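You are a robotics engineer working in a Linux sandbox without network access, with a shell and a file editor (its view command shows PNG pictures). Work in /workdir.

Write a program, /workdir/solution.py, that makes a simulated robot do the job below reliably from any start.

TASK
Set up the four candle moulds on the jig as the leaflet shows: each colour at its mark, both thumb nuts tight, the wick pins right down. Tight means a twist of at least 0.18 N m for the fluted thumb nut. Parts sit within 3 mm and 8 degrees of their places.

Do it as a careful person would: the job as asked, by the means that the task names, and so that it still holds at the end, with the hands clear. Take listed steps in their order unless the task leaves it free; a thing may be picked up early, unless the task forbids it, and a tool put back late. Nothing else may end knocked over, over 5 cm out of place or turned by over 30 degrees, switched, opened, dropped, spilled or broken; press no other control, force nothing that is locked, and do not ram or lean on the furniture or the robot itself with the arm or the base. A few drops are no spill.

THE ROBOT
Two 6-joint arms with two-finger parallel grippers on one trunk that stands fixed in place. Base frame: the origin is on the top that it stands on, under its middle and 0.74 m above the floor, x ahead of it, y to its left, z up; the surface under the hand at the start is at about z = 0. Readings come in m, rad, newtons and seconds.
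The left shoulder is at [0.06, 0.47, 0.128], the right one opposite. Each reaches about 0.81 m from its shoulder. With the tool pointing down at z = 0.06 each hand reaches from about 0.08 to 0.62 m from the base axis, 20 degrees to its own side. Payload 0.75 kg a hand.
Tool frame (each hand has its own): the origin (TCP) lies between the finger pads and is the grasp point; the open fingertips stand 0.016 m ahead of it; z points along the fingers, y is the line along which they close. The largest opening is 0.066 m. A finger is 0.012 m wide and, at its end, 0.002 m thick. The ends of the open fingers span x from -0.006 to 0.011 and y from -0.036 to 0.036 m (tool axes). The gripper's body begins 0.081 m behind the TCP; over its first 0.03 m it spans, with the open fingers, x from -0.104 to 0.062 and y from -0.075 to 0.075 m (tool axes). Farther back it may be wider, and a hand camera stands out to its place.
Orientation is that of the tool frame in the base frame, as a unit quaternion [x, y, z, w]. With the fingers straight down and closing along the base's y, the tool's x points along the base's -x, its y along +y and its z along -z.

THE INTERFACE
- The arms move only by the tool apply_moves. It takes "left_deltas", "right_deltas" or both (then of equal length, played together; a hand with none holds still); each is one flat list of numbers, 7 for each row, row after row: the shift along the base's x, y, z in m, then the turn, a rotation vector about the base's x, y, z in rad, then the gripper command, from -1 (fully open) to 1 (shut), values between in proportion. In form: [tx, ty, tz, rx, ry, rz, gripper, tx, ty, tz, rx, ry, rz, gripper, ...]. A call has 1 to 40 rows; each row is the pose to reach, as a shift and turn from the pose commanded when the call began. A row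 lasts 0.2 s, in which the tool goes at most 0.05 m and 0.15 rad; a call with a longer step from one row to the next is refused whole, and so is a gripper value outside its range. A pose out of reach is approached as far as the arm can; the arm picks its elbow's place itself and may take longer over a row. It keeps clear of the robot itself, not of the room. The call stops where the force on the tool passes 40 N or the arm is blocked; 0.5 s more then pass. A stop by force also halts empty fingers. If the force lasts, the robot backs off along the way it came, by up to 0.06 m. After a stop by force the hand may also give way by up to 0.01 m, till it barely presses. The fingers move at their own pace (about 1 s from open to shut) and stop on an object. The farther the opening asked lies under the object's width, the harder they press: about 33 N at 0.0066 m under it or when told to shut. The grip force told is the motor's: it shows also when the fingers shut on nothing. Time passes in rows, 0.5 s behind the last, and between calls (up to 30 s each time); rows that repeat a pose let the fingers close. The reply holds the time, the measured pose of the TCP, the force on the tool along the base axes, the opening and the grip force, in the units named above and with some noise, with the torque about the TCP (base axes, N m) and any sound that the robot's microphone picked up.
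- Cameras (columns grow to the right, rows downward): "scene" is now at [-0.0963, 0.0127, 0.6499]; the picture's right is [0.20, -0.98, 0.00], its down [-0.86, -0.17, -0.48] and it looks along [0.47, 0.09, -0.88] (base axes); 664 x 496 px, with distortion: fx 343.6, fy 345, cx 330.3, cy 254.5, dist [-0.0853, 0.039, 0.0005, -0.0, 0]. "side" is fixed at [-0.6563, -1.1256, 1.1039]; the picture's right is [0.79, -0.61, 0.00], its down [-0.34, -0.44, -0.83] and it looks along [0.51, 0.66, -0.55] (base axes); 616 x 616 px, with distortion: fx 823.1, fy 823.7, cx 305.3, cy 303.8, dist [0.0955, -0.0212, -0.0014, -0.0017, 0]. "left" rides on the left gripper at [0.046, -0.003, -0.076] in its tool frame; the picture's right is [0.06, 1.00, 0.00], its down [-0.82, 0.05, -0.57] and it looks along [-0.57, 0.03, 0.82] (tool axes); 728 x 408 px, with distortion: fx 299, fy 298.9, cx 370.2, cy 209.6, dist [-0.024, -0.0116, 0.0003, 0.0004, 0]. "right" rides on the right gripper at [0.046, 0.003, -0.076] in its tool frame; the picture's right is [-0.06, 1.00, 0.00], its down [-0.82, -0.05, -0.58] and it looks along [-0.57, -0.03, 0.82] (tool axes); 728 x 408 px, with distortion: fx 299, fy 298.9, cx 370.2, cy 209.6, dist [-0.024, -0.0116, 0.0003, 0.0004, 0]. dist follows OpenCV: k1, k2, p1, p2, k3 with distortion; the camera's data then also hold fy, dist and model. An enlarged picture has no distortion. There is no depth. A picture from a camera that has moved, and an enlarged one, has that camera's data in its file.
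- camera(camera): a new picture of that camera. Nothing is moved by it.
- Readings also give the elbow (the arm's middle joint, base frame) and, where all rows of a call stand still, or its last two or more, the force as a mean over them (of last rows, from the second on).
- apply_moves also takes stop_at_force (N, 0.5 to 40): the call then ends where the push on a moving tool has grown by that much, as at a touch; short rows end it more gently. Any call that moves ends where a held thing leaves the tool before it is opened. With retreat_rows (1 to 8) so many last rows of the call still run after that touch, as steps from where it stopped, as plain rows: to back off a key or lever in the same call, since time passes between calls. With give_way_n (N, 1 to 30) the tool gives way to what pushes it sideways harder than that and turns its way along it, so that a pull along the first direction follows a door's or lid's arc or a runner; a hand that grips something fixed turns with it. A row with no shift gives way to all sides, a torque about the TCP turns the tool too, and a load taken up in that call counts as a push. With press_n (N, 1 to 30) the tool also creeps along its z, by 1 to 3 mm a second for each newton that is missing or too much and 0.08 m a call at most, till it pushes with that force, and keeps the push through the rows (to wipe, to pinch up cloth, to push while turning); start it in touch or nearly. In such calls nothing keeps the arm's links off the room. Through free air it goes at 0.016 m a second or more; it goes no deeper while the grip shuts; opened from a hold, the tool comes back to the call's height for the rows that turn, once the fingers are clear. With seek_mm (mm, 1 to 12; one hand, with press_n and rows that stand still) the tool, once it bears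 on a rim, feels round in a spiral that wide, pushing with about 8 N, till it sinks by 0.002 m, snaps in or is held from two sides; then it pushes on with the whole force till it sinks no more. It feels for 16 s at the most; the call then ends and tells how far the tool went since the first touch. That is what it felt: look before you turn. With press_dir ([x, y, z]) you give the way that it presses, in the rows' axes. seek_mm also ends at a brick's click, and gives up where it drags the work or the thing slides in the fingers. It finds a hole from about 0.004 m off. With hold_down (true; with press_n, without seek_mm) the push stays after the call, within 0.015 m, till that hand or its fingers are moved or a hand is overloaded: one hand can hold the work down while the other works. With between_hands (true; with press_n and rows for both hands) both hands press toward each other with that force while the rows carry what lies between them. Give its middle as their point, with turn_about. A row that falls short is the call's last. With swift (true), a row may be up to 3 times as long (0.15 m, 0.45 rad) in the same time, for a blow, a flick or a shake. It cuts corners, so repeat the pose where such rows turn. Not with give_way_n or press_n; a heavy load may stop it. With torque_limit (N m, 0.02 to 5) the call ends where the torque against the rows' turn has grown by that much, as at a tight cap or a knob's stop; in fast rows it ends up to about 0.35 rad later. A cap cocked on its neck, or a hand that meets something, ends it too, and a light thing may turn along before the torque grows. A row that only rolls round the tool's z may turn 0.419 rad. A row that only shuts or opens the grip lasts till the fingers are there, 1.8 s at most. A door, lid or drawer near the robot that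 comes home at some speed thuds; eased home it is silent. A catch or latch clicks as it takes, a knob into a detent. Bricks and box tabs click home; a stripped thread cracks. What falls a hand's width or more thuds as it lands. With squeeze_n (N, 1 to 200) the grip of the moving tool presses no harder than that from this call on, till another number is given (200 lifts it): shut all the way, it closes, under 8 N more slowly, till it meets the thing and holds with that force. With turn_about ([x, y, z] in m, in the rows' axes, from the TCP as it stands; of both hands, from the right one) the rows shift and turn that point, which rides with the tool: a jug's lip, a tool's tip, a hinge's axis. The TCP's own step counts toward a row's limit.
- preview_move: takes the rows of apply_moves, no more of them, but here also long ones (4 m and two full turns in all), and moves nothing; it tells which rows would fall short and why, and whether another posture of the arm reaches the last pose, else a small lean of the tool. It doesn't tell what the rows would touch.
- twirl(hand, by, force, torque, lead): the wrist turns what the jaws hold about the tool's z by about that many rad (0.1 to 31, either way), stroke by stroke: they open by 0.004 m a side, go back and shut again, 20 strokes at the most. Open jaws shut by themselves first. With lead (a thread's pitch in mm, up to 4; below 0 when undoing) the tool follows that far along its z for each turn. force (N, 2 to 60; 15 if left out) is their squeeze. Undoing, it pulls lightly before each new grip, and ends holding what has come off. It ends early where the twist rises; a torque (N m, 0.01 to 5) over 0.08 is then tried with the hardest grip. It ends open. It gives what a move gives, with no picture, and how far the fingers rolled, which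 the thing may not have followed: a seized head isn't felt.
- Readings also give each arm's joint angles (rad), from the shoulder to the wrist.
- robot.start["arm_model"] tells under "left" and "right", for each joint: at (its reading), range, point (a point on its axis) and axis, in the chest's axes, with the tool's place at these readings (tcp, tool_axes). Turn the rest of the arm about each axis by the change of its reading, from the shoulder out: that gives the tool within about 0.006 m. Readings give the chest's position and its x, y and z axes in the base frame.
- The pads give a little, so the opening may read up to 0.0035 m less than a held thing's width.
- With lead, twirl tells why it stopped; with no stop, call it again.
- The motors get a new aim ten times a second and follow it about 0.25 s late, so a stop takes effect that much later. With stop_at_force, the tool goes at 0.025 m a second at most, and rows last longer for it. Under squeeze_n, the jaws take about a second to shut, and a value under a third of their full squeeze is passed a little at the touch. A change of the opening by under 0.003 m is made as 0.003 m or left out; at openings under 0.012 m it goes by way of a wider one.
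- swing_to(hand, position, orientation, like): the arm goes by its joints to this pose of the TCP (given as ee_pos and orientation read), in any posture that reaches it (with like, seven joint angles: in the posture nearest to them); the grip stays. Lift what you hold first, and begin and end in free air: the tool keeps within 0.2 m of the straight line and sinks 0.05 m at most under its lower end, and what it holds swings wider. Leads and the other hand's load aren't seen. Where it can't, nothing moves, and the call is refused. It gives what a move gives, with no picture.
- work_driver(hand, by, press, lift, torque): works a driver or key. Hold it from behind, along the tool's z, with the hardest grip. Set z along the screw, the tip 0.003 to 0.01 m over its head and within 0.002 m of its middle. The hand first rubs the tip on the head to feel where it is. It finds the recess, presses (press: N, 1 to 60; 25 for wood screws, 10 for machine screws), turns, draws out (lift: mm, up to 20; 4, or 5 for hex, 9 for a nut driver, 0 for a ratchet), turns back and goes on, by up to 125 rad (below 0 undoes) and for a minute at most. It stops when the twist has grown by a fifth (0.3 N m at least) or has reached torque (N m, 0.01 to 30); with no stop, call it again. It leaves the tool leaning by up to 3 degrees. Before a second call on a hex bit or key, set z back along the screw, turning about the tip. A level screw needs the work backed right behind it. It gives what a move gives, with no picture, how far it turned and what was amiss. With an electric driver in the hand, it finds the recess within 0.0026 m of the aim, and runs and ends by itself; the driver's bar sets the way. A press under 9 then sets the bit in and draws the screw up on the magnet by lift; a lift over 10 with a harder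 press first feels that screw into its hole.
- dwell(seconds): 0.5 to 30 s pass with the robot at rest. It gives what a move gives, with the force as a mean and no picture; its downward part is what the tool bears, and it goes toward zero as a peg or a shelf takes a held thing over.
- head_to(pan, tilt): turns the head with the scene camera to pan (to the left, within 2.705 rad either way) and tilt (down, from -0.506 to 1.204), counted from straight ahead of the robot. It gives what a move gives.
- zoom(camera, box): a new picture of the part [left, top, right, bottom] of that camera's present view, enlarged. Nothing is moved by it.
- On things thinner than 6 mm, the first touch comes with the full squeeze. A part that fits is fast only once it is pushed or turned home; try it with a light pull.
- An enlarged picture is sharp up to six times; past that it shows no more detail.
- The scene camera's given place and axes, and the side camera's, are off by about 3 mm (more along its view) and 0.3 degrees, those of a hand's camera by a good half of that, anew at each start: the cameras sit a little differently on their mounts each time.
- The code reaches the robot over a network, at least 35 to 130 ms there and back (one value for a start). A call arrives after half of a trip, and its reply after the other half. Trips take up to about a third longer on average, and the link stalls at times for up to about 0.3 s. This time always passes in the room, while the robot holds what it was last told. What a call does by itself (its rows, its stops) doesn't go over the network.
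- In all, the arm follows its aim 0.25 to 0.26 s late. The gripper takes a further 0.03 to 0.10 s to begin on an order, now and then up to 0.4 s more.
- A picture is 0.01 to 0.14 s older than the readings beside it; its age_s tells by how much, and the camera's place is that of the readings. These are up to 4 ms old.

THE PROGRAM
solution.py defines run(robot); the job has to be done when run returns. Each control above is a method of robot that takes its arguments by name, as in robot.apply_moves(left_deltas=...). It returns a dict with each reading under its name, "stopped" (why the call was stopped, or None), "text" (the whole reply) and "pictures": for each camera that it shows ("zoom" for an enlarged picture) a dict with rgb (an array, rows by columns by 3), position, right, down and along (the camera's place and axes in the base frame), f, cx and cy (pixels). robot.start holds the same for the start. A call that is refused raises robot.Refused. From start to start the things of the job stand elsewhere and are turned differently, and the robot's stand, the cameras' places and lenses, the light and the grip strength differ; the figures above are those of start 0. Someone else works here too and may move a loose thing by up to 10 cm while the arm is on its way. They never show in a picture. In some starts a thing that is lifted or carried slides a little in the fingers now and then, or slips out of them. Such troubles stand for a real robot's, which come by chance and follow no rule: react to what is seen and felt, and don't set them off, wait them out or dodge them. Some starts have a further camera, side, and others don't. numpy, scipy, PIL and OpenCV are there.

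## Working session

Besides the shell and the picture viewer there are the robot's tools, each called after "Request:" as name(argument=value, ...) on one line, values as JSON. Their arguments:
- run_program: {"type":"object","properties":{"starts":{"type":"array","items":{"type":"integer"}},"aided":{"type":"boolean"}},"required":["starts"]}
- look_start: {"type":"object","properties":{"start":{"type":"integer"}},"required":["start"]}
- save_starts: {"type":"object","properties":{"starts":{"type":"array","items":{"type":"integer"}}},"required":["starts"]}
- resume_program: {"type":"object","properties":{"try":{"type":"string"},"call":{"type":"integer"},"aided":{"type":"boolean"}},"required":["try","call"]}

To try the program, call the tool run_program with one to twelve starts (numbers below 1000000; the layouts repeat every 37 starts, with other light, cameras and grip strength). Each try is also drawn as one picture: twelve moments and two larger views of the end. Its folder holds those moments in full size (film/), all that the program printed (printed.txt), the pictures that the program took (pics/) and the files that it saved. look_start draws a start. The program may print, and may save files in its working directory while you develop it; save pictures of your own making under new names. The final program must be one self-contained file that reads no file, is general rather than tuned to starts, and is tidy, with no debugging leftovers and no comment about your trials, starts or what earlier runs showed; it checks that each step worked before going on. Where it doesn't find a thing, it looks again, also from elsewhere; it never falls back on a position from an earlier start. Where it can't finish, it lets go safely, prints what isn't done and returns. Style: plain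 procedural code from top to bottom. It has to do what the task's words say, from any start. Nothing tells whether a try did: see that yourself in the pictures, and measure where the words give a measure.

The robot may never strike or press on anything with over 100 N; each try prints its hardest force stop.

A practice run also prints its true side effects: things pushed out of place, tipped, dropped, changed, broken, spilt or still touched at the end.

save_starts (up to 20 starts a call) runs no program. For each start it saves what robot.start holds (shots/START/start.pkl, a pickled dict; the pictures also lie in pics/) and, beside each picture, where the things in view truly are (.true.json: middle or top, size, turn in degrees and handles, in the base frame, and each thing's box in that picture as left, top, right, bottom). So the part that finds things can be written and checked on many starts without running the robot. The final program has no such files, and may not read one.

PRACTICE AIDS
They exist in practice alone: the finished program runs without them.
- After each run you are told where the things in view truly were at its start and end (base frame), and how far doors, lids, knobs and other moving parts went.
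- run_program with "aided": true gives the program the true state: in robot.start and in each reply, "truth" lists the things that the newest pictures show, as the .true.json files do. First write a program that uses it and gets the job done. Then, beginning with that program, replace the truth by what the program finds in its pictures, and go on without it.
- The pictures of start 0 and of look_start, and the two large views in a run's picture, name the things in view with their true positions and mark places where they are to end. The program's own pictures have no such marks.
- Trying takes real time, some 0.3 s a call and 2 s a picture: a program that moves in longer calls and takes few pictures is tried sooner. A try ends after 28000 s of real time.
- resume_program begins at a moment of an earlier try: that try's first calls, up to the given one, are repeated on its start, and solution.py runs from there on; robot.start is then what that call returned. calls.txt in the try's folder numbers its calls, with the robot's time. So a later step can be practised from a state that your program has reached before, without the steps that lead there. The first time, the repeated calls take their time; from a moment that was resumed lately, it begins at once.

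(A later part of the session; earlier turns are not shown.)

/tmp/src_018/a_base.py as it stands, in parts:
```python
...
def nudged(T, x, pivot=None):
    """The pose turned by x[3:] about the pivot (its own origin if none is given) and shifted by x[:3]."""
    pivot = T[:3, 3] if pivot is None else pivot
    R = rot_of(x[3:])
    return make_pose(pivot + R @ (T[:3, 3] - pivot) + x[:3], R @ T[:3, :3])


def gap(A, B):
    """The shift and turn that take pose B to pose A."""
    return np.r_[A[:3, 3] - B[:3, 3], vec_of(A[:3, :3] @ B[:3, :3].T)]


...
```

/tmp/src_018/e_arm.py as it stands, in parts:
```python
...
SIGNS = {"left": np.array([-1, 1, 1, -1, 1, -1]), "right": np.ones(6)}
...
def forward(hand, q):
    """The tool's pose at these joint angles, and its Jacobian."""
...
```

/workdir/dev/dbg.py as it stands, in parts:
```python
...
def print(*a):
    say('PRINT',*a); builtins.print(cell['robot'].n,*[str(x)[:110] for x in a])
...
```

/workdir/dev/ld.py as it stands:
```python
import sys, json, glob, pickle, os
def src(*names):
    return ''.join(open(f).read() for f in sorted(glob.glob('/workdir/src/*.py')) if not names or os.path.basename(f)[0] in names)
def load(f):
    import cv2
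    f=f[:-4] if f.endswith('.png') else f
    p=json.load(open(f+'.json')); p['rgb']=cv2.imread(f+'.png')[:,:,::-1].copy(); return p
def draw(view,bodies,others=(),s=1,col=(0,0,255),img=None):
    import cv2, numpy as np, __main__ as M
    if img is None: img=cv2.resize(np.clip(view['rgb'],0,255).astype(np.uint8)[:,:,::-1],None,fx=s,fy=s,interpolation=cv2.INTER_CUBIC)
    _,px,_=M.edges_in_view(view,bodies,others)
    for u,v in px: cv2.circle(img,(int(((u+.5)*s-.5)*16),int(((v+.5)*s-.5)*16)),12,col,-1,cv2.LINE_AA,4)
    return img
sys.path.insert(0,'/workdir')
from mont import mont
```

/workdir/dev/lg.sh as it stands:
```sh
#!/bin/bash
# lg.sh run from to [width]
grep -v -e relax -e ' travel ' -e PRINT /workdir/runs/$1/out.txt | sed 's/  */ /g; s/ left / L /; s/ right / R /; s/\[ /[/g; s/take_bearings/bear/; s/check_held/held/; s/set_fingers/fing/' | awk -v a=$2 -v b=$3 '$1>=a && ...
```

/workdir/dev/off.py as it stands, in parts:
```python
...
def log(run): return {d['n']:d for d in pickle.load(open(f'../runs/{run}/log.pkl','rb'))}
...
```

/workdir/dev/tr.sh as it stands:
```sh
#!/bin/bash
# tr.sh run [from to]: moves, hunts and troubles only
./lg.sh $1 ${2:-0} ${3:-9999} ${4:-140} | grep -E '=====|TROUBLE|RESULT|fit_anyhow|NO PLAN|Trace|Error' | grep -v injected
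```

```bash
cd /workdir; ls runs | tail -30; cd dev; for s in 8 9 11 15 17; do echo "#### $s"; d=$(ls ../runs | grep "^018" | grep -E "_$s\$|-$s\$|start$s\$"); echo $d; ./tr.sh $d; done
```

```text
013_start2
013_start3
014_start10
015_start10
016_start0
016_start10
016_start11
016_start12
016_start13
016_start14
016_start16
016_start18
016_start2
016_start3
016_start4
016_start6
017_start13
017_start4
018_start0
018_start1
018_start11
018_start15
018_start17
018_start19
018_start2
018_start3
018_start5
018_start7
018_start8
018_start9
#### 8
018_start8
 18 13 ===== purple cap -> purple cap R 0.05 tilt -0.0 cant 0.0 head 95.2 58.8 at [112.1 -61.6 0. ] to [239.1 -178.2 87. ]
 68 92 fit_anyhow purple cap 0.77 point [202.8 -147.4 26. ] [201.0 -150.2 29.1] lean 0.3 low 17.3
 68 92 ===== purple cap -> table R 2.71 tilt 8.0 cant 0.0 head -15.0 58.8 at [201.0 -150.2 16. ] to [115. 0. 0.]
 87 127 RESULT ('purple cap', 'ok')
 87 127 ===== teal tube -> teal tube L 0.23 tilt -0.0 cant 0.0 head -28.4 50.6 at [284.5 279.3 0. ] to [239.9 -12.2 24. ]
142 202 fit_anyhow teal tube 0.78 point [297.5 148.3 50. ] [301.5 151.5 36.1] lean 0.2 low 1.0
142 202 ===== teal tube -> table L 0.98 tilt 8.0 cant 0.0 head -55.7 50.6 at [301.5 151.5 0. ] to [85. -90. 0.]
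160 242 RESULT ('teal tube', 'ok')
160 242 ===== pin -> pink pin R 5.26 tilt 24.0 cant 0.0 head 29.6 29.6 at [375.9 -423.3 4.5 ] to [240.3 77.7 22. ]
210 303 fit_anyhow pin 0.76 point [255.0 52.8 26. ] [298.4 56.7 15.7] lean 74.9 low 0.1
210 303 ===== pin -> pink pin L 31.84 tilt 25.4 cant 14.9 head -4.2 29.6 at [350.4 63.3 1.5] to [240.3 77.7 22. ]
224 346 TROUBLE Trouble('the L hand does not get down to the pin')
#### 9
018_start9
 18 14 ===== purple tube -> purple tube R 0.11 tilt -0.0 cant 0.0 head 65.4 55.6 at [128.2 23.5 0. ] to [288.2 -232.2 24. ]
 71 102 fit_anyhow purple tube 0.39 point [-40.3 -110. 26. ] [-56.0 -113.3 24.2] lean 90.1 low 1.9
 88 151 fit_anyhow purple tube 0.00 point [314.7 23.3 29. ] [303.1 45.2 45.5] lean 46.1 low 5.3
102 188 fit_anyhow purple tube 0.24 point [-48.5 -81.4 41. ] [-57.1 -100.5 27.7] lean 89.9 low 5.4
113 221 fit_anyhow purple tube 0.10 point [134.6 202.2 17. ] [137.4 195.4 43.6] lean 76.2 low 12.6
125 254 fit_anyhow purple tube 0.13 point [588.9 -273.8 50. ] [586.4 -255.0 44.4] lean 78.5 low 15.2
135 283 fit_anyhow purple tube 0.11 point [190.1 -263.2 23. ] [182.8 -276.7 25. ] lean 80.8 low -3.8
152 326 fit_anyhow purple tube 0.11 point [590.5 38.2 56. ] [582.3 22.0 59.6] lean 61.3 low 23.3
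176 347 TROUBLE Trouble('the purple tube is not to be found')
187 351 RESULT ('purple tube', 'failed')
187 351 ===== nut -> R nut right 0.04 tilt -0.0 cant 0.0 head 23.1 40.8 at [298.0 -357.9 0. ] to [288.3 -187.2 111. ]
192 361 TROUBLE Trouble('the R arm was stopped: stopped in row 5 (right hand): the force on the tool passed its limit at 44 N (the readings 
206 367 ===== nut -> R nut right 0.09 tilt -0.0 cant 0.0 head 52.1 40.8 at [297.6 -356.9 -0.1] to [288.3 -187.2 111. ]
250 414 fit_anyhow nut 0.73 point [314.7 -187.1 20. ] [311.8 -191.7 25.1] lean 179.8 low 17.0
250 414 ===== nut -> table R 60.99 tilt -43.8 cant -0.0 head 138.2 40.8 at [311.9 -191.7 32.0] to [120.4 39.5 13.2]
299 489 fit_anyhow nut 0.84 point [113.4 50.5 17. ] [112.9 47.4 17.9] lean 90.5 low 2.9
299 489 ===== nut -> table L 12.85 tilt -42.4 cant -3.2 head 130.5 40.8 at [118.3 41.6 18.0] to [100. 45. 0.]
319 522 RESULT ('nut', 'ok')
319 522 ===== teal seal -> teal seal R 0.48 tilt -0.0 cant 0.0 head 105.7 20.0 at [233.3 -413.3 0. ] to [288.4 -66.2 16. ]
370 586 fit_anyhow teal seal 0.91 point [366.3 -89.2 5. ] [371.6 -94.6 10.6] lean 13.7 low 0.8
370 586 ===== teal seal -> table R 0.60 tilt -5.6 cant -0.7 head 156.8 20.0 at [372.4 -94.9 5.9] to [175. 0. 0.]
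392 635 RESULT ('teal seal', 'ok')
392 635 ===== bar -> table R 34.56 tilt -31.4 cant -10.0 head -102.7 32.0 at [395.3 -156.1 0. ] to [40. -165. 0.]
437 689 fit_anyhow bar 0.10 point [300.3 46.8 35. ] [291.7 64.7 43.6] lean 38.2 low 3.2
445 716 fit_anyhow bar 0.15 point [285.2 45.6 17. ] [285.4 67.2 33.2] lean 87.8 low 22.4
460 766 fit_anyhow bar 0.58 point [173.1 -139.9 8. ] [175.5 -143.5 6.4 ] lean 0.3 low 1.1
460 766 ===== bar -> table R 1.99 tilt 8.0 cant 0.0 head -67.1 32.0 at [175.5 -143.5 0. ] to [100. -90. 0.]
482 817 RESULT ('bar', 'ok')
#### 11
018_start11
 17 12 ===== pink cap -> pink cap L 0.01 tilt -0.0 cant 0.0 head -30.0 59.7 at [253.5 358.2 0. ] to [286.9 177.8 87. ]
 66 88 fit_anyhow pink cap 0.06 point [165.3 339.3 8. ] [167.0 336.8 31.2] lean 94.7 low 6.8
 73 105 fit_anyhow pink cap 0.07 point [390.7 250.4 14. ] [396.8 253.2 21.9] lean 120.8 low 0.0
 93 157 fit_anyhow pink cap 0.21 point [173.8 -205.5 8. ] [177.9 -224.8 10.1] lean 146.7 low -4.9
109 199 fit_anyhow pink cap 0.04 point [706.5 -511.1 5. ] [702.6 -502.5 23.2] lean 88.8 low -1.1
124 232 fit_anyhow pink cap 0.00 point [205.2 65.5 137. ] [124.3 76.3 161.3] lean 163.9 low 148.7
133 259 TROUBLE Refused('row 20 steps farther than a row can; nothing moved')
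150 276 TROUBLE Refused('row 1 steps farther than a row can; nothing moved')
#### 15
018_start15
 18 13 ===== bar -> R bar right 1.03 tilt 8.0 cant 0.0 head 107.8 32.0 at [387.6 -23.0 0. ] to [290.3 -90.1 101. ]
 80 120 fit_anyhow bar 0.74 point [477.6 5.8 8. ] [476.0 -16.6 5.4] lean 0.1 low 0.2
 80 120 ===== bar -> table L 19.58 tilt 23.0 cant 16.0 head -100.3 27.0 at [476.0 -16.6 0. ] to [145. 0. 0.]
100 165 RESULT ('bar', 'ok')
100 165 ===== purple cap -> purple cap R 2.31 tilt 16.0 cant 0.0 head 45.4 58.8 at [614.2 -259.6 0. ] to [290.4 -135.1 87. ]
146 216 fit_anyhow purple cap 0.76 point [497.5 -308.7 8. ] [502.1 -303.3 10.1] lean 2.4 low -2.3
146 216 ===== purple cap -> table R 0.60 tilt -8.0 cant 0.0 head -13.4 58.8 at [502.1 -303.3 0. ] to [205. 0. 0.]
164 254 RESULT ('purple cap', 'ok')
164 254 ===== purple tube -> table L 5.60 tilt -0.0 cant 0.0 head -19.3 55.6 at [444.6 222.0 0. ] to [85. 0. 0.]
213 313 fit_anyhow purple tube 0.08 point [201.9 -10.1 8. ] [200.9 7.8 33.6] lean 90.8 low 10.3
223 340 fit_anyhow purple tube 0.38 point [79.7 -9.9 50. ] [87.1 -0.6 37.0] lean 0.2 low 1.9
237 380 fit_anyhow purple tube 0.75 point [71.4 -9.1 44. ] [86.6 -2.8 35.8] lean 0.1 low 0.8
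237 380 ===== purple tube -> table L 0.12 tilt -0.0 cant 0.0 head -46.3 55.6 at [86.6 -2.8 0. ] to [70. 90. 0.]
257 425 RESULT ('purple tube', 'ok')
257 425 ===== pin -> yellow pin R 9.64 tilt 8.0 cant 0.0 head 59.9 29.6 at [428.3 -259.2 4.5 ] to [290.3 -45.1 22. ]
261 437 TROUBLE Trouble('the pin is not where it was')
273 443 ===== pin -> yellow pin R 9.72 tilt 8.0 cant 0.0 head 89.9 29.6 at [428.3 -259.2 4.5 ] to [290.3 -45.1 22. ]
320 495 fit_anyhow pin 0.71 point [-36.9 -174.3 8. ] [-3.7 -206.8 10.8] lean 88.9 low 2.3
320 495 ===== pin -> pink pin L 13.56 tilt 40.9 cant -0.5 head -46.2 29.6 at [33.3 -246.2 7.5] to [290.1 120.8 22. ]
326 531 TROUBLE Trouble('the pin is not where it was')
340 539 RESULT ('pin', 'failed')
340 539 ===== nut -> L nut R 4.63 tilt 24.0 cant 0.0 head 161.5 40.8 at [374.0 -127.1 0. ] to [290.2 75.8 111. ]
355 570 TROUBLE Trouble('the R arm was stopped: stopped in row 6 (right hand): the held thing L the tool; the commanded pose is now the meas
405 643 fit_anyhow nut 0.62 point [389.3 -100.1 5. ] [387.1 -99.9 9.3] lean 178.0 low 1.0
405 643 ===== nut -> table R 51.85 tilt -42.1 cant -0.6 head -50.9 40.8 at [387.0 -99.7 16.1] to [105.4 -99.5 13.2]
470 742 fit_anyhow nut 0.84 point [551.3 -152.7 11. ] [554.8 -151.0 16.4 ] lean 88.2 low 1.4
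470 742 ===== nut -> table R 31.85 tilt 56.2 cant -2.0 head 92.8 35.8 at [554.8 -143.1 14.7 ] to [70. -45. 0.]
493 788 RESULT ('nut', 'ok')
#### 17
018_start17
 17 12 ===== pin -> yellow pin R 1.09 tilt 8.0 cant 0.0 head 60.1 29.6 at [431.3 -288.4 4.5 ] to [293.6 -34.6 22. ]
 78 120 fit_anyhow pin 0.77 point [353.3 3.3 14. ] [393.3 -26.4 15.1] lean 95.8 low 0.6
 78 120 ===== pin -> table R 39.50 tilt -23.0 cant 14.9 head -36.6 29.6 at [431.7 -64.3 20.0] to [46.6 -143.3 9.2 ]
123 213 fit_anyhow pin 0.77 point [114.6 -73.9 11. ] [82.1 -104.9 7.4] lean 85.5 low 1.1
123 213 ===== pin -> yellow pin R 11.01 tilt 37.5 cant -0.2 head -135.5 29.6 at [43.4 -142.7 2.1] to [293.6 -34.6 22. ]
150 263 TROUBLE Trouble('the yellow pin does not sit in its place')
185 295 fit_anyhow pin 0.95 point [279.9 -31.8 113. ] [286.2 -32.2 69.9] lean 9.4 low 16.1
185 295 ===== pin -> yellow pin R 0.75 tilt -1.4 cant 0.2 head 170.4 29.6 at [295.0 -33.9 16.4 ] to [293.6 -34.6 22. ]
212 348 RESULT ('pin', 'ok')
212 348 ===== bar -> table R 9.95 tilt -15.7 cant 10.0 head -64.9 32.0 at [482.8 -19.9 0. ] to [130. -30. 0.]
217 358 TROUBLE Trouble('the bar is not where it was')
231 368 ===== bar -> table R 8.37 tilt -0.0 cant -10.0 head 111.5 32.0 at [509.9 -103.7 0. ] to [145. 15. 0.]
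275 417 fit_anyhow bar 0.84 point [446.9 -110.0 20. ] [437.0 -90.9 16.9 ] lean 10.8 low 2.9
275 417 ===== bar -> table R 1.49 tilt 0.3 cant -2.3 head 118.7 32.0 at [436.7 -91.9 11.8] to [145. 15. 0.]
292 458 RESULT ('bar', 'ok')
292 458 ===== purple tube -> purple tube L 6.54 tilt -32.0 cant 0.0 head -43.8 55.6 at [420.8 375.6 0. ] to [293.6 -124.6 24. ]
339 507 fit_anyhow purple tube 0.43 point [485.6 306.3 5. ] [482.1 317.6 22.2] lean 90.5 low -0.2
353 542 fit_anyhow purple tube 0.14 point [583.1 -163.3 47. ] [584.1 -140.5 45.6] lean 91.1 low 22.1
360 561 fit_anyhow purple tube 0.00 point [758.6 -299.6 5. ] [630.4 -366.2 98.5] lean 28.1 low 56.7
378 610 fit_anyhow purple tube 0.10 point [271.5 242.7 17. ] [253.5 242.1 32.6] lean 60.3 low -4.4
393 648 fit_anyhow purple tube 0.36 point [501.3 314.1 23. ] [482.6 319.2 22.4 ] lean 90.3 low -0.0
414 677 fit_anyhow purple tube 0.44 point [492.2 323.9 20. ] [482.4 316.4 21.8] lean 89.5 low -0.6
427 693 TROUBLE Trouble('the purple tube is not to be found')
438 696 RESULT ('purple tube', 'failed')
438 696 ===== nut -> L nut R 3.95 tilt 24.0 cant 0.0 head 29.1 40.8 at [393.0 -160.4 0. ] to [293.5 86.3 111. ]
482 736 fit_anyhow nut 0.69 point [396.3 -160.9 8. ] [392.5 -161.0 10.9] lean 0.7 low 2.8
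482 736 ===== nut -> table R 0.15 tilt 0.5 cant -0.4 head 58.8 40.8 at [392.5 -161.0 3.0] to [100. -45. 0.]
500 763 RESULT ('nut', 'ok')
```

```bash
cd /workdir/dev; ./lg.sh 018_start8 205 230 220; echo; grep -n "travel" ../runs/018_start8/out.txt | tail -4 | cut -c1-250; echo; ./lg.sh 018_start9 170 200 260; grep "travel" ../runs/018_start9/out.txt | awk '$1>165 && $1<200' | cut -c1-250; echo; ./lg.sh 018_start11 108 160 200; tail -20 ../runs/018_start11/out.txt | cut -c1-200
```

```text
209 303 bear R 0.73 [-0.2 -0.1 0.3 0.0 0.2 0.0]
209 303 look_down_on [255.07 52.8 26. ] ('right', array([344.7, -97.9, 252.6]))
210 303 fit_anyhow pin 0.76 point [255.0 52.8 26. ] [298.4 56.7 15.7] lean 74.9 low 0.1
210 303 examine pin [266.73 54.7 5. ] [298.4 56.7 15.5] lean 74.9 low -0.0
210 303 hunt pin False [298.48 56.7 15.5] lean 74.9 low -0.0
210 303 ===== pin -> pink pin L 31.84 tilt 25.4 cant 14.9 head -4.2 29.6 at [350.4 63.3 1.5] to [240.3 77.7 22. ]
215 336 measure L pin 0.90/1 arm [-0.3 -0.1 -0.2 -0.0 -0.0 0.0] part [350.2 62.7 1.4] -98.4 75.1
216 339 glide L moved [28.01 15.2 -60.4] off [-4.8 -4.1 3.9 -0.9 0.5 -0.5] F [-2.1, -8.1, 8.1] w 28.8
217 339 measure L pin 0.89/1 arm [0. -0.0 0.2 -0.0 -0.0 -0.0] part [350.3 62.5 1.6] -98.6 75.3
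218 340 glide L moved [5.16 0.8 -13.2] off [-8.6 -8.7 9.0 -1.9 -0.0 -0.8] F [-5.7, -16.0, 17.0] w 29.3
219 341 glide L moved [0.23 0.0 0.3] off [-4.0 -6.1 0.7 -1.0 -0.0 -0.7] F [-4.3, 5.1, -0.3] w 29.7
220 342 glide L moved [0.28 -0.0 -0.6] off [-8.1 -8.7 8.7 -1.5 -0.0 -1.0] F [-7.4, -16.8, 19.1] w 28.8
221 343 glide L moved [0.36 0.0 0.1] off [-3.3 -6.1 0.2 -1.0 0.1 -0.9] F [-5.1, 4.4, 0.5] w 29.0
222 344 glide L moved [-0.13 0.1 0.1 ] off [-7.9 -8.5 8.9 -1.6 -0.0 -0.9] F [-6.4, -18.3, 17.8] w 29.0
223 345 glide L moved [0.21 0.0 0.0] off [-3.2 -6.0 0.4 -1.3 -0.0 -0.6] F [-2.8, -0.2, 0.6] w 29.0
224 346 glide L moved [-0.23 0.1 -0.1 ] off [-7.9 -8.3 8.9 -1.8 -0.1 -0.9] F [-7.1, -20.9, 20.6] w 29.0
224 346 the L hand does not get down to the pin
224 346 TROUBLE Trouble('the L hand does not get down to the pin')
225 348 survey raised Trouble('the L arm was stopped: stopped in row 6 (left hand): the force on the tool passed its limit at 40 N (the readings are from after the stop); the commanded pose is now the measured one')

192:    travel(hand, goal, 0.2)
194:  File "solution.py", line 2298, in travel
195:    try: _travel(hand,*a)
200:  File "solution.py", line 693, in travel

176 347 hunt raised Trouble('the purple tube is not to be found')
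176 347 the purple tube is not to be found
176 347 TROUBLE Trouble('the purple tube is not to be found')
187 351 survey missing ['purple tube', 'nut']
187 351 RESULT ('purple tube', 'failed')
187 351 ===== nut -> R nut right 0.04 tilt -0.0 cant 0.0 head 23.1 40.8 at [298.0 -357.9 0. ] to [288.3 -187.2 111. ]
189 357 measure R nut 0.85/1 arm [0.2 -0.3 0.7 -0.0 -0.0 0.0] part [297.5 -357.2 -0.0] -69.4 0.0
190 359 glide R moved [-1.02 0.9 -34.2] off [16.6 -10.1 -0.0 0.0 0.0 3.4] F [1.9, 1.3, 5.7] w 42.0
191 359 measure R nut 0.77/1 arm [-0.1 -0.0 -0.0 -0.0 0.0 -0.0] part [297.6 -356.9 -0.1] -67.8 0.0
192 361 glide raised Trouble('the R arm was stopped: stopped in row 5 (right hand): the force on the tool passed its limit at 44 N (the readings are from after the stop); the commanded pose is now the measured one')
192 361 the R arm was stopped: stopped in row 5 (right hand): the force on the tool passed its limit at 44 N (the readings are from after the stop); the commanded pose is now the measured one
192 361 TROUBLE Trouble('the R arm was stopped: stopped in row 5 (right hand): the force on the tool passed its limit at 44 N (the readings are from after the stop); the commanded pose is now the measured one')
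194 364 regain_command R True [-0.27 1.2 0.6 0.0 -0.0 0.0]
188   357 travel right [ 299.44 -357.38   71.6 ] off [ 16.96 -10.15  -0.53  -0.19   0.21   3.55] q [ 0.4  -0.11  2.25 -0.01  1.   -0.1 ]
195   366 travel right [ 270. -470.  300.] off [-1.3   1.34 -0.97  0.09  0.02 -0.39] q [ 0.02 -0.46  1.78 -0.01  1.82 -0.01]

108 199 bear R 0.00 [-0.0 -0. 0. 0. 0. -0. ]
108 199 look_down_on [706.57 -511.1 5. ] ('right', array([663.8, -487.3, 276.3]))
109 199 fit_anyhow pink cap 0.04 point [706.5 -511.1 5. ] [702.6 -502.5 23.2] lean 88.8 low -1.1
109 199 examine pink cap [706.57 -511.1 5. ] None
115 222 bear L 0.71 [1.8 -1.6 3.4 -0.2 0.4 0.0]
115 222 look_down_on [19.57 -28.1 5. ] ('left', array([-248.8, 125.2, 235.9 ]))
118 226 bear L 0.66 [0.9 -0.7 0.9 0.0 0.1 -0.0]
118 226 look_down_on [201.01 63.4 134. ] ('left', array([-198.9, 103.7, 246.3]))
123 232 bear L 0.73 [-3.8 0.8 -2.3 0.0 -0.2 -0.0]
123 232 look_down_on [201.01 63.4 134. ] ('left', array([-43.9, 132.6, 227.6]))
124 232 fit_anyhow pink cap 0.00 point [205.2 65.5 137. ] [124.3 76.3 161.3] lean 163.9 low 148.7
124 232 examine pink cap [19.57 -28.1 5. ] None
127 251 bear R 0.84 [1.0 0.4 0.5 -0.0 -0.2 -0.0]
127 251 look_down_on [475.67 -250.6 0. ] ('right', array([423.0, -343.3 , 266.2]))
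133 259 look_down_on raised Refused('row 20 steps farther than a row can; nothing moved')
133 259 examine raised Refused('row 20 steps farther than a row can; nothing moved')
133 259 hunt raised Refused('row 20 steps farther than a row can; nothing moved')
133 259 row 20 steps farther than a row can; nothing moved
133 259 TROUBLE Refused('row 20 steps farther than a row can; nothing moved')
149 276 survey missing ['pink cap']
150 276 hunt raised Refused('row 1 steps farther than a row can; nothing moved')
150 276 row 1 steps farther than a row can; nothing moved
150 276 TROUBLE Refused('row 1 steps farther than a row can; nothing moved')
151 276 survey raised Refused('row 1 steps farther than a row can; nothing moved')
    ~~~~~~^^^^^^^^^^^^^^^^^^
  File "solution.py", line 613, in drive
    send(hand, commands)
    ~~~~^^^^^^^^^^^^^^^^
  File "solution.py", line 2309, in send
    try: _send(hand,commands,*a,**k)
         ~~~~~^^^^^^^^^^^^^^^^^^^^^^
  File "solution.py", line 593, in send
    reply = take_readings(cell["robot"].apply_moves(**{hand + "_deltas": deltas}, **options))
                          ~~~~~~~~~~~~~~~~~~~~~~~~~^^^^^^^^^^^^^^^^^^^^^^^^^^^^^^^^^^^^^^^^^
  File "solution.py", line 2223, in f
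    s.n+=1; r=getattr(s.r,name)(**k); s.t=r.get('t',s.t)
              ~~~~~~~~~~~~~~~~~^^^^^
           ~~~~~~~~~~~~^^
Refused: row 1 steps farther than a row can; nothing moved
151   276 PRINT Refused('row 1 steps farther than a row can; nothing moved')
```

```bash
cd /workdir/dev; grep -E "travel|look_down|regain" ../runs/018_start9/out.txt | awk '$1>55 && $1<190' | sed 's/  */ /g' | cut -c1-170; echo;  grep -E "travel|look_down|regain" ../runs/018_start11/out.txt | awk '$1>100 && $1<190' | sed 's/  */ /g'| cut -c1-170; cat rec.py; sed -n 125,152p ../runs/018_start11/calls.txt | cut -c1-200
```

```text
 63 91 travel right [ 26.42 -220.3 190. ] off [-0.5 -0.35 -0.27 -0.07 0.18 -0. ] q [ 1.61 -0.5 2.2 0.13 1.19 -0.56]
 64 91 look_down_on [ -38.61 -113.26 5. ] ('right', array([ 59.06, -282.7 , 251.39]))
 65 94 travel right [ 13.59 -197.84 190. ] off [-0.1 -0.64 -0.46 -0.21 -0.09 0.09] q [ 1.67 -0.41 2.13 0.11 1.16 -0.5 ]
 66 94 look_down_on [ -40.89 -109.07 32. ] ('right', array([ 45.41, -258.68, 252.26]))
 69 102 travel right [-131.44 -165.2 190. ] off [-0.77 -0.29 -0.79 0.03 0.31 0. ] q [ 2.28 0.05 1.67 -0.28 1.47 1.76]
 70 102 look_down_on [ -40.64 -109.54 29. ] ('right', array([-191.34, -197.03, 254.1 ]))
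 73 120 travel right [ 270. -470. 300.] off [-0.41 0.1 -0.19 -0.11 0.02 0.09] q [ 0.02 -0.46 1.77 -0.01 1.82 -0.02]
 75 127 travel left [288.39 30. 190. ] off [ 1.74 -1.09 2.03 -0.27 0.02 0.06] q [-1.09 0.51 0.96 -0. 1.67 0.48]
 77 132 travel left [288.39 30. 190. ] off [ 0.31 1.66 -1.49 0.41 0.21 0.24] q [-1.08 0.51 0.98 0.03 1.7 -0.73]
 80 140 travel left [288.39 30. 190. ] off [-0.99 -2.35 1.75 -0.62 -0.23 -0.27] q [-1.09 0.51 0.97 0.03 1.69 2.06]
 82 145 travel left [382.92 123.95 190. ] off [-0.04 0.28 -0.21 0.1 0.01 -0.14] q [-0.7 0.36 1.24 -0.24 1.54 1.41]
 83 145 look_down_on [322.56 24.05 17. ] ('left', array([412.62, 182.61, 250.96]))
 86 151 travel left [217.8 194.88 190. ] off [-0.42 -0.03 -2.01 0.19 0.01 -0.2 ] q [-1.03 -0.45 2.26 0.02 0.83 0.02]
 87 151 look_down_on [314.74 23.37 29. ] ('left', array([175.45, 258.88, 223.47]))
 89 165 travel left [270. 470. 300.] off [-1.4 0.36 0.47 0.23 0.06 0.17] q [ 0.01 -0.43 1.75 0.04 1.87 0. ]
 91 172 travel right [ 285.22 -123.13 190. ] off [ 1.45 0.81 -0.19 -0.04 -0.14 0.1 ] q [ 1.01 0.2 1.43 -0.02 1.49 -1.12]
 92 172 look_down_on [252.62 -72.27 0. ] ('right', array([ 307.37, -164.72, 269.3 ]))
 94 178 travel right [-101.81 -126.58 190. ] off [ 19.43 -13.18 0.54 0.04 0.08 3.77] q [ 1.98 0.03 1.67 -0.01 1.44 0.31]
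 95 178 look_down_on [-104.61 -68.26 5. ] ('right', array([ -80.72, -188.59, 268.93]))
 96 181 travel right [ -41.02 -177.24 190. ] off [ 17.26 -12.54 0.64 -0.17 -0.77 3.81] q [ 1.94 -0.35 2.09 -0.12 1.15 0.29]
 97 181 look_down_on [-43.82 -82.49 44. ] ('right', array([ -22.58, -257.89, 252.73]))
100 188 travel right [-138.57 -85.3 190. ] off [ 18.86 -12.57 0.08 -1.2 0.08 3.5 ] q [ 2.14 0.31 1.32 -0.24 1.66 2.04]
101 188 look_down_on [-43.82 -82.49 44. ] ('right', array([-186.53, -98.34, 255.11]))
104 205 travel right [ 270. -470. 300.] off [ 19.61 -12.69 0.5 -0.24 0.31 3.61] q [-0.05 -0.39 1.72 -0.01 1.81 -0.14]
105 209 travel left [130.25 273.31 190. ] off [-0.14 0.26 0.46 -0.02 0.21 0.08] q [-1.19 -0.49 2.17 0.03 1.51 0.38]
106 209 look_down_on [128.44 215.37 8. ] ('left', array([128.34, 317.36, 264.23]))
107 212 travel left [140.52 245.43 190. ] off [-0.92 0.65 -0.92 -0.23 -0.27 0.01] q [-1.2 -0.4 2.1 0.04 1.48 0.37]
108 212 look_down_on [138.71 193.55 23. ] ('left', array([138.34, 291.59, 262.06]))
111 221 travel left [105.88 156.16 190. ] off [-1.27 -0.29 0.58 -0.06 0.1 0.04] q [-1.41 -0.14 1.86 0.03 1.47 -2.46]
112 221 look_down_on [134.6 202.28 17. ] ('left', array([ 82.12, 116.75, 265.64]))
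115 238 travel left [251.58 201.76 190. ] off [-0.78 -0.58 -0.94 0.1 0.42 0.32] q [-0.88 -0.41 2.21 -0.1 0.85 0.22]
116 238 look_down_on [368.47 -4.33 0. ] ('left', array([210. , 267.65, 228.64]))
117 242 travel left [270. 470. 300.] off [-1.01 1.58 0.84 0.07 -0.14 0.19] q [ 0.01 -0.43 1.75 0.04 1.86 0.01]
118 245 travel right [ 577.35 -475.3 190. ] off [ 19.44 -13.81 -0. -0.87 -0.27 3.05] q [-0.09 0.48 1.05 0.16 1.38 -0.71]
119 245 look_down_on [ 684.39 -410.26 5. ] ('right', array([ 537.41, -522.77, 251.81]))
120 250 travel right [ 445.89 -359.68 190. ] off [ 19.4 -11.73 -1.91 -1.56 -0.87 2.93] q [ 0.15 -0.11 1.93 0.26 0.8 -0.6 ]
121 250 look_down_on [ 588.93 -273.86 50. ] ('right', array([ 393.74, -412.87, 229.32]))
123 254 travel right [ 507.96 -419.7 190. ] off [ 17.91 -10.94 0.01 -1.04 -1.25 3.19] q [-0.12 0.21 1.52 0.54 1.22 -1.41]
124 254 look_down_on [ 588.93 -273.86 50. ] ('right', array([ 486.26, -503.17, 230.45]))
126 267 travel right [ 371.11 -333.45 190. ] off [ 18.66 -12.45 -1. 0.06 -0.94 3.02] q [ 0.22 -0.06 1.8 0.27 1.34 -1.49]
127 267 look_down_on [ 368.31 -204.33 0. ] ('right', array([ 389.15, -414.45, 251.06]))
129 276 travel right [ 139.05 -266. 190. ] off [ 17.87 -13.61 -0.53 0.03 0.04 3.62] q [ 1.13 -0.46 2.14 -0.01 1.45 1.03]
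130 276 look_down_on [ 190.1 -263.2 23. ] ('right', array([ 108.76, -279.51, 268.66]))
133 283 travel right [ 187.3 -152.05 190. ] off [ 16.93 -12.18 0.23 0.29 0.79 3.44] q [ 1.21 0.12 1.58 -0.11 1.69 2.68]
134 283 look_down_on [ 190.1 -263.2 23. ] ('right', array([202.65, -96.44, 252.63]))
138 304 travel right [ 450.4 -458.07 190. ] off [ 21.98 -10.42 1.9 0.16 -1.03 3.57] q [ 0.01 0.17 1.47 -0.01 1.47 -1.13]
139 304 look_down_on [ 478.15 -404.41 0. ] ('right', array([ 448.11, -510.3 , 270.39]))
140 309 travel right [ 270. -470. 300.] off [18.98 -9.6 -1.28 -0.42 0.16 3.72] q [-0.02 -0.4 1.73 -0.02 1.81 -0.13]
142 314 travel left [510.94 368.86 190. ] off [-0.24 -0.69 0.08 0.09 -0.01 -0.09] q [-0.03 0.18 1.57 -0.49 1.18 1.18]
143 314 look_down_on [624.39 168.74 5. ] ('left', array([471.08, 435.68, 228.05]))
145 320 travel left [459.33 80.77 190. ] off [-1.29 0.23 -1.55 0.04 0.34 -0.18] q [-0.82 0.36 1.32 0.22 0.98 -0.36]
146 320 look_down_on [582.54 7.55 68. ] ('left', array([389.86, 118.3 , 227.39]))
147 323 travel left [452.99 119.74 190. ] off [ 0.36 -0.19 -1.43 -0.11 0.3 -0.04] q [-0.77 0.25 1.48 0.19 0.92 -0.31]
148 323 look_down_on [590.51 38.25 56. ] ('left', array([385.25, 157.02, 227.53]))
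150 326 travel left [452.99 119.74 190. ] off [ 0.48 -0.97 -0.38 -0.11 -0.06 0.1 ] q [-0.77 0.25 1.48 0.2 0.92 -0.32]
151 326 look_down_on [590.51 38.25 56. ] ('left', array([385.05, 156.07, 228.16]))
154 341 travel left [270. 470. 300.] off [-0.83 -0.05 0.25 0.01 0.07 0.12] q [ 0. -0.43 1.75 0.04 1.86 0. ]
188 357 travel right [ 299.44 -357.38 71.6 ] off [ 16.96 -10.15 -0.53 -0.19 0.21 3.55] q [ 0.4 -0.11 2.25 -0.01 1. -0.1 ]

102 187 travel left [270. 470. 300.] off [-1.11 -0.06 -0.78 -0.01 0.19 -0.12] q [-0.02 -0.46 1.78 0.02 1.83 -0.08]
103 191 travel right [ 476.6 -512.8 190. ] off [-1.42 0.88 0.48 0.17 0.17 0.02] q [-0.16 -0.13 1.94 0.17 0.74 -0.22]
104 191 look_down_on [ 706.57 -511.11 5. ] ('right', array([ 395.84, -510.45, 230.43]))
107 199 travel right [ 666.42 -485.97 190. ] off [-1.14 -0.31 -1.99 0.03 0.09 -0.04] q [ 0.05 0.57 0.98 -0.27 1.09 -2.5 ]
108 199 look_down_on [ 706.57 -511.11 5. ] ('right', array([ 663.82, -487.36, 276.33]))
111 213 travel right [ 270. -470. 300.] off [ 1.31 -0.25 -0.27 -0.07 0.02 -0.01] q [-0.03 -0.47 1.77 0.06 1.79 -0.04]
114 222 travel left [-179.6 89.85 190. ] off [-0.63 -1.11 -0.55 0.26 0.53 -0.02] q [-2.35 0.39 1.27 0.55 1.63 -1.9 ]
115 222 look_down_on [ 19.57 -28.11 5. ] ('left', array([-248.86, 125.24, 235.9 ]))
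117 226 travel left [199.27 71.56 190. ] off [-334.66 -0.23 0.63 -10.43 -20.9 22.34] q [-2.2 0.39 1.23 0.4 1.67 -1.6 ]
118 226 look_down_on [201.01 63.4 134. ] ('left', array([-198.91, 103.77, 246.39]))
122 232 travel left [199.27 71.56 190. ] off [-174.56 33.34 -17.86 -3.12 -22.72 19.58] q [-1.87 0.13 1.68 0.4 1.5 -1.3 ]
123 232 look_down_on [201.01 63.4 134. ] ('left', array([-43.91, 132.68, 227.64]))
125 246 travel left [270. 470. 300.] off [-167.27 -32.67 -33.66 19.89 -14.78 12.49] q [-1.55 -0.83 2.16 0.29 2.18 -1.72]
126 251 travel right [ 446.57 -304.46 190. ] off [ 0.18 -0.29 0.35 0.06 0.13 -0.13] q [ 0.38 0.2 1.44 0.06 1.46 -0.66]
127 251 look_down_on [ 475.67 -250.67 0. ] ('right', array([ 423.01, -343.3 , 266.23]))
133 259 travel raised Refused('row 20 steps farther than a row can; nothing moved')
133 259 look_down_on raised Refused('row 20 steps farther than a row can; nothing moved')
137 270 travel left [270. 470. 300.] off [-243.92 -155.27 -53.13 -80.48 -10.78 -63.64] q [ 0.14 -1.04 2.73 -1.16 2.19 1.06]
138 274 travel right [ 270. -470. 300.] off [ 0.15 -0.3 1.1 -0.07 -0.08 0.19] q [-0.04 -0.47 1.78 0.06 1.8 -0.04]
150 276 travel raised Refused('row 1 steps farther than a row can; nothing moved')
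151 276 travel raised Refused('row 1 steps farther than a row can; nothing moved')
import pickle, time, traceback
np.set_printoptions(precision=2, suppress=True, linewidth=200)
LOG=[]; U=np.r_[[1000]*3,[57.3]*3]
class Rec:
    def __init__(s,r): s.r=r; s.start=r.start; s.Refused=r.Refused; s.n=0; s.t=0
    def __getattr__(s,name):
        def f(**k):
            s.n+=1; r=getattr(s.r,name)(**k); s.t=r.get('t',s.t)
            d={a:b for a,b in r.items() if a!='pictures'}; d.update(call=name,args=k,n=s.n); LOG.append(d); s.last=r
            return r
        return f
def finish(): pickle.dump(LOG,open('log.pkl','wb'))
125 246.4 s apply_moves
126 251.0 s apply_moves
127 251.1 s camera
128 255.5 s apply_moves
129 256.5 s apply_moves
130 257.4 s apply_moves
131 258.2 s apply_moves
132 259.0 s apply_moves
133 260.1 s apply_moves
134 264.0 s apply_moves
135 268.1 s apply_moves
136 269.9 s apply_moves
137 274.5 s apply_moves
138 275.5 s head_to
139 275.6 s camera
140 275.7 s zoom
141 275.8 s zoom
142 276.0 s zoom
143 276.1 s zoom
144 276.3 s zoom
145 276.5 s zoom
146 276.6 s zoom
147 276.8 s zoom
148 276.9 s zoom
```

```bash
cd /workdir/dev; cat > z1.py <<'E'
import pickle,sys,re
def show(run,ns):
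    L=pickle.load(open(f'../runs/{run}/log.pkl','rb'))
    for d in L:
        if d['n'] in ns: print(run,d['n'],d['call'],d.get('stopped'),'|',[k for k in d if not k.startswith(('left','right'))],'\n',re.sub(r'\n(left|right|chest|head)[^\n]*','',d['text'])[:900]); print()
show('018_start9',[93,94]); show('018_start11',[116,117,124,125])
show('018_start1',[])
E
python3 z1.py; cat > z2.py <<'E'
import pickle,glob,re,collections
C=collections.Counter(); ex={}
for f in sorted(glob.glob('../runs/01[3-8]*/log.pkl')):
    for d in pickle.load(open(f,'rb')):
        if d['call'] in('apply_moves','swing_to'):
            t=re.sub(r'\n(left|right|chest|head|t:)[^\n]*','',d['text']); k=re.sub(r'-?[0-9.]+','#',t)[:300]; C[k]+=1; ex.setdefault(k,[]).append((f[8:-8],d['n']))
for k,n in C.most_common(): print(n,repr(k),ex[k][:8] if n<60 else '')
E
python3 z2.py
```

```text
018_start9 93 apply_moves None | ['stopped', 'text', 't', 'chest position', 'chest axes', 'head pan, tilt', 'call', 'args', 'n'] 
 t: 176.1

018_start9 94 apply_moves None | ['stopped', 'text', 't', 'chest position', 'chest axes', 'head pan, tilt', 'call', 'args', 'n'] 
 t: 177.5

018_start11 116 apply_moves None | ['stopped', 'text', 't', 'chest position', 'chest axes', 'head pan, tilt', 'call', 'args', 'n'] 
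 t: 225.3

018_start11 117 apply_moves None | ['stopped', 'text', 't', 'chest position', 'chest axes', 'head pan, tilt', 'call', 'args', 'n'] 
 t: 226.1

018_start11 124 zoom None | ['stopped', 'text', '2.86 times; it has an f, cx and cy of its own', 'call', 'args', 'n'] 
 2.86 times; it has an f, cx and cy of its own

018_start11 125 apply_moves None | ['stopped', 'text', 't', 'chest position', 'chest axes', 'head pan, tilt', 'call', 'args', 'n'] 
 t: 246.4

7198 't: #' 
395 't: #\nstops so far: #, the hardest at # N' 
37 't: #\nheard: thud' [('017_start13', 62), ('018_start0', 89), ('018_start0', 215), ('018_start0', 426), ('018_start1', 39), ('018_start1', 123), ('018_start1', 306), ('018_start11', 36)]
27 't: #\nstopped in row # (right hand): the torque grew by the amount asked; the commanded pose is now the measured one' [('016_start11', 592), ('016_start14', 627), ('016_start14', 638), ('016_start14', 653), ('016_start14', 664), ('016_start14', 675), ('016_start14', 686), ('016_start14', 697)]
14 't: #\nstops so far: #, the hardest at # N\nstopped in row # (right hand): the torque grew by the amount asked; the commanded pose is now the measured one' [('016_start3', 749), ('016_start3', 760), ('016_start3', 771), ('016_start3', 782), ('016_start3', 793), ('016_start3', 804), ('016_start3', 815), ('016_start3', 826)]
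6 't: #\nstopped in row # (left hand): the torque grew by the amount asked; the commanded pose is now the measured one' [('014_start10', 515), ('014_start10', 690), ('015_start10', 496), ('016_start11', 739), ('016_start16', 710), ('016_start3', 599)]
3 't: #\nheard: thud, thud' [('018_start15', 288), ('018_start2', 264), ('018_start8', 176)]
3 't: #\nheard: thud\nstops so far: #, the hardest at # N' [('018_start9', 217), ('018_start9', 336), ('018_start9', 405)]
2 't: #\nstopped in row # (left hand): the held thing left the tool; the commanded pose is now the measured one' [('016_start12', 306), ('016_start13', 35)]
2 't: #\nstopped in row # (right hand): the held thing left the tool; the commanded pose is now the measured one' [('016_start2', 933), ('018_start5', 373)]
2 't: #\nstops so far: #, the hardest at # N\nstopped in row # (right hand): the force on the tool passed its limit at # N (the readings are from after the stop); the commanded pose is now the measured one' [('016_start3', 628), ('018_start9', 192)]
2 't: #\nheard: thud, thud, thud' [('018_start0', 39), ('018_start5', 318)]
1 't: #\nheard: thud\nstopped in row # (right hand): the held thing left the tool; the commanded pose is now the measured one' [('018_start15', 355)]
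1 't: #\nstops so far: #, the hardest at # N\nstopped in row # (left hand): the force on the tool passed its limit at # N (the readings are from after the stop); the commanded pose is now the measured one' [('018_start8', 225)]
```

```bash
cd /workdir/dev; cat off.py; cat > z3.py <<'E'
exec(open("off.py").read())
def jq(d,hand): return np.array(d[hand+"_joint angles"])[[0,1,3,4,5,6]]*SIGNS[hand]
def show(run,ns,hand):
    L={d['n']:d for d in pickle.load(open(f'../runs/{run}/log.pkl','rb'))}
    for n in ns:
        d=L[n]
        if d['call']!='apply_moves' or hand+'_deltas' not in d['args']: continue
        p=[L[k] for k in range(n-1,0,-1) if k in L and hand+'_ee_pos' in L[k]][0]
        R=np.array(d['args'][hand+'_deltas']).reshape(-1,7)
        T0=forward(hand,jq(p,hand))[0]; T1=forward(hand,jq(d,hand))[0]
        print(run,n,len(R),'rows; dt',round(d['t']-p['t'],1),'from',T0[:3,3]*1000,'to',T1[:3,3]*1000,'miss',gap(T1,nudged(T0,R[-1,:6]))*U,'q',jq(d,hand),'elbow',np.array(d[hand+'_elbow'])*1000)
show('018_start9',[91,93,94,96],'right'); show('018_start11',range(112,137),'left')
E
python3 z3.py
```

```text
# offline helpers: load a saved state of a run and its pictures
from ld import *
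exec(src())
import zlib
np.set_printoptions(precision=2, suppress=True, linewidth=200)
U=np.r_[[1000]*3,[57.3]*3]
@functools.cache
def log(run): return {d['n']:d for d in pickle.load(open(f'../runs/{run}/log.pkl','rb'))}
@functools.cache
def files(run):
    N=[n for n,d in log(run).items() if d['call'] in('camera','zoom')]
    F=sorted(glob.glob(f'../runs/{run}/pics/*.png'),key=lambda f:int(os.path.basename(f).split('_')[0]))[-len(N):]
    return dict(zip(N,F))
def state(run,n):
    c,a,p,q=pickle.loads(zlib.decompress(open(f'../runs/{run}/state_{n}.bin','rb').read())); cell.update(c); arms.update(a); parts[:]=p; places[:]=q
    for x in parts: x['model']=part_model(x['kind'],x['colour']); x.update({k:v for k,v in new_part(x['kind'],x['colour']).items() if k not in x or k=='hue'})
def at(run,n):
    L=log(run); k=max(k for k in L if k<=n and 'left_ee_pos' in L[k]); take_readings(L[k])
def view_at(run,n,hand):
    at(run,n); v=make_view(load(files(run)[n])); v['pose']=tool_pose(hand)@arms[hand]['eye']; return v
def pano(run,n):
    v=pickle.load(open(f'../runs/{run}/pano_{n}.pkl','rb')); v['rgb']=cv2.imread(f'../runs/{run}/pano_{n}.jpg')[:,:,::-1].astype(np.float32); v['cache']={}; return v
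def numbers(run,pre): return sorted(int(f.split('_')[-1].split('.')[0]) for f in glob.glob(f'../runs/{run}/{pre}_*') if not f.endswith('.pkl'))
018_start9 91 14 rows; dt 3.4 from [ 337.44 -301.27  258.52] to [ 287.21 -115.38  189.52] miss [ 2.4  -1.29 -2.08 -0.18  0.63  0.27] q [ 1.01  0.2   1.44 -0.02  1.49 -1.12] elbow [ 124.1 -369.2  409.9]
018_start9 93 16 rows; dt 4.2 from [ 287.21 -115.38  189.52] to [   1.11 -154.97  189.09] miss [ 2.63  1.65 -0.93 -0.6  -1.42  0.2 ] q [ 1.76 -0.12  1.84 -0.01  1.42  0.01] elbow [  55.9 -448.1  433.2]
018_start9 94 8 rows; dt 1.4 from [   1.11 -154.97  189.09] to [ -85.55 -132.19  188.02] miss [ 19.2  -12.81   2.1    0.88  -0.21   3.79] q [ 1.98  0.03  1.67 -0.01  1.44  0.31] elbow [  33.  -407.   426.1]
018_start9 96 10 rows; dt 3.3 from [ -85.55 -132.19  188.02] to [ -28.13 -181.07  190.88] miss [-4.19  3.44 -2.15 -1.15 -0.04  0.29] q [ 1.94 -0.35  2.08 -0.12  1.15  0.29] elbow [  77.1 -514.9  429.9]
018_start11 112 16 rows; dt 3.8 from [267.99 471.3  298.32] to [214.75 161.12 257.09] miss [-1.22  3.41 -0.21  0.63 -0.66  0.18] q [-1.28 -0.    1.51  0.31  1.72 -1.07] elbow [ 77.3 413.1 428. ]
018_start11 113 16 rows; dt 3.8 from [214.75 161.12 257.09] to [-155.64   79.27  187.98] miss [ 2.55 -0.98 -1.47  0.17 -0.78 -0.37] q [-2.31  0.37  1.3   0.54  1.63 -1.86] elbow [-50.  348.2 386.1]
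018_start11 114 4 rows; dt 1.4 from [-155.64   79.27  187.98] to [-177.84   83.91  185.91] miss [-0.91 -1.39  0.08 -0.11  0.12  0.21] q [-2.35  0.39  1.27  0.55  1.63 -1.9 ] elbow [-60.1 350.  382. ]
018_start11 116 16 rows; dt 3.1 from [-177.84   83.91  185.91] to [-134.06   68.63  183.26] miss [-197.29  -68.53   -5.31   -8.9    -6.01    6.42] q [-2.2   0.39  1.24  0.4   1.67 -1.6 ] elbow [-39.  331.9 383. ]
018_start11 117 14 rows; dt 0.8 from [-134.06   68.63  183.26] to [-134.44   68.42  183.73] miss [-141.8    63.34   -7.54   -1.9   -14.61   15.  ] q [-2.2   0.39  1.23  0.4   1.67 -1.6 ] elbow [-39.  331.9 383. ]
018_start11 120 16 rows; dt 2.1 from [-134.44   68.42  183.73] to [-213.96   41.57  179.46] miss [251.79 -33.23  -2.74   6.71  10.92 -11.97] q [-2.29  0.95  0.28  0.49  2.18 -1.55] elbow [-124.   260.9  255. ]
018_start11 121 16 rows; dt 2.4 from [-213.96   41.57  179.46] to [  5.35  95.37 167.87] miss [-89.6   68.14 -12.88   1.27 -11.68  10.89] q [-1.93  0.19  1.6   0.41  1.56 -1.36] elbow [ 19.9 363.  412. ]
018_start11 122 4 rows; dt 1.4 from [  5.35  95.37 167.87] to [ 26.48 102.43 167.25] miss [-0.83 -1.49 -0.64  0.31  0.14  0.01] q [-1.87  0.13  1.68  0.4   1.5  -1.29] elbow [ 31. 377. 418.]
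018_start11 125 34 rows; dt 14.4 from [ 26.48 102.43 167.25] to [107.82 434.26 268.15] miss [ 13.81 -65.69  -4.31   1.79  -0.89  -6.4 ] q [-1.55 -0.83  2.15  0.29  2.19 -1.72] elbow [ 56.2 651.  375.1]
018_start11 128 16 rows; dt 4.5 from [107.88 434.85 267.78] to [-74.63 368.86 225.18] miss [  8.79 -11.44  -0.37  -0.26   9.22   0.64] q [-2.2  -0.07  1.98 -0.3   2.19 -2.79] elbow [ 38.1 439.9 432.1]
018_start11 129 16 rows; dt 1.0 from [-74.63 368.86 225.18] to [-77.64 375.07 223.9 ] miss [-24.7  -13.17   3.07  50.45  59.96   8.32] q [-2.25 -0.07  1.98 -0.29  2.19 -2.88] elbow [ 36.1 440.9 432.1]
018_start11 130 16 rows; dt 0.9 from [-77.64 375.07 223.9 ] to [-76.99 378.78 221.26] miss [ 11.65  -5.99  -5.65   6.72 -27.37 -19.37] q [-2.32 -0.07  1.98 -0.24  2.19 -3.02] elbow [ 33.8 442.  431. ]
018_start11 131 16 rows; dt 0.8 from [-76.99 378.78 221.26] to [-76.54 377.83 219.96] miss [  22.41  -63.41   -1.3     3.54   -0.03 -115.07] q [-2.28 -0.07  1.99 -0.27  2.18 -3.06] elbow [ 35.  440.9 431. ]
018_start11 132 16 rows; dt 0.8 from [-76.54 377.83 219.96] to [-76.32 377.65 219.68] miss [  45.31   49.7    -0.41   -0.99    2.79 -118.7 ] q [-2.28 -0.07  1.99 -0.27  2.18 -3.06] elbow [ 35.  440.9 431. ]Traceback (most recent call last):
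  File "/workdir/dev/z3.py", line 12, in <module>
    show('018_start9',[91,93,94,96],'right'); show('018_start11',range(112,137),'left')
                                              ~~~~^^^^^^^^^^^^^^^^^^^^^^^^^^^^^^^^^^^^^
  File "/workdir/dev/z3.py", line 6, in show
    d=L[n]
      ~^^^
KeyError: 133
```

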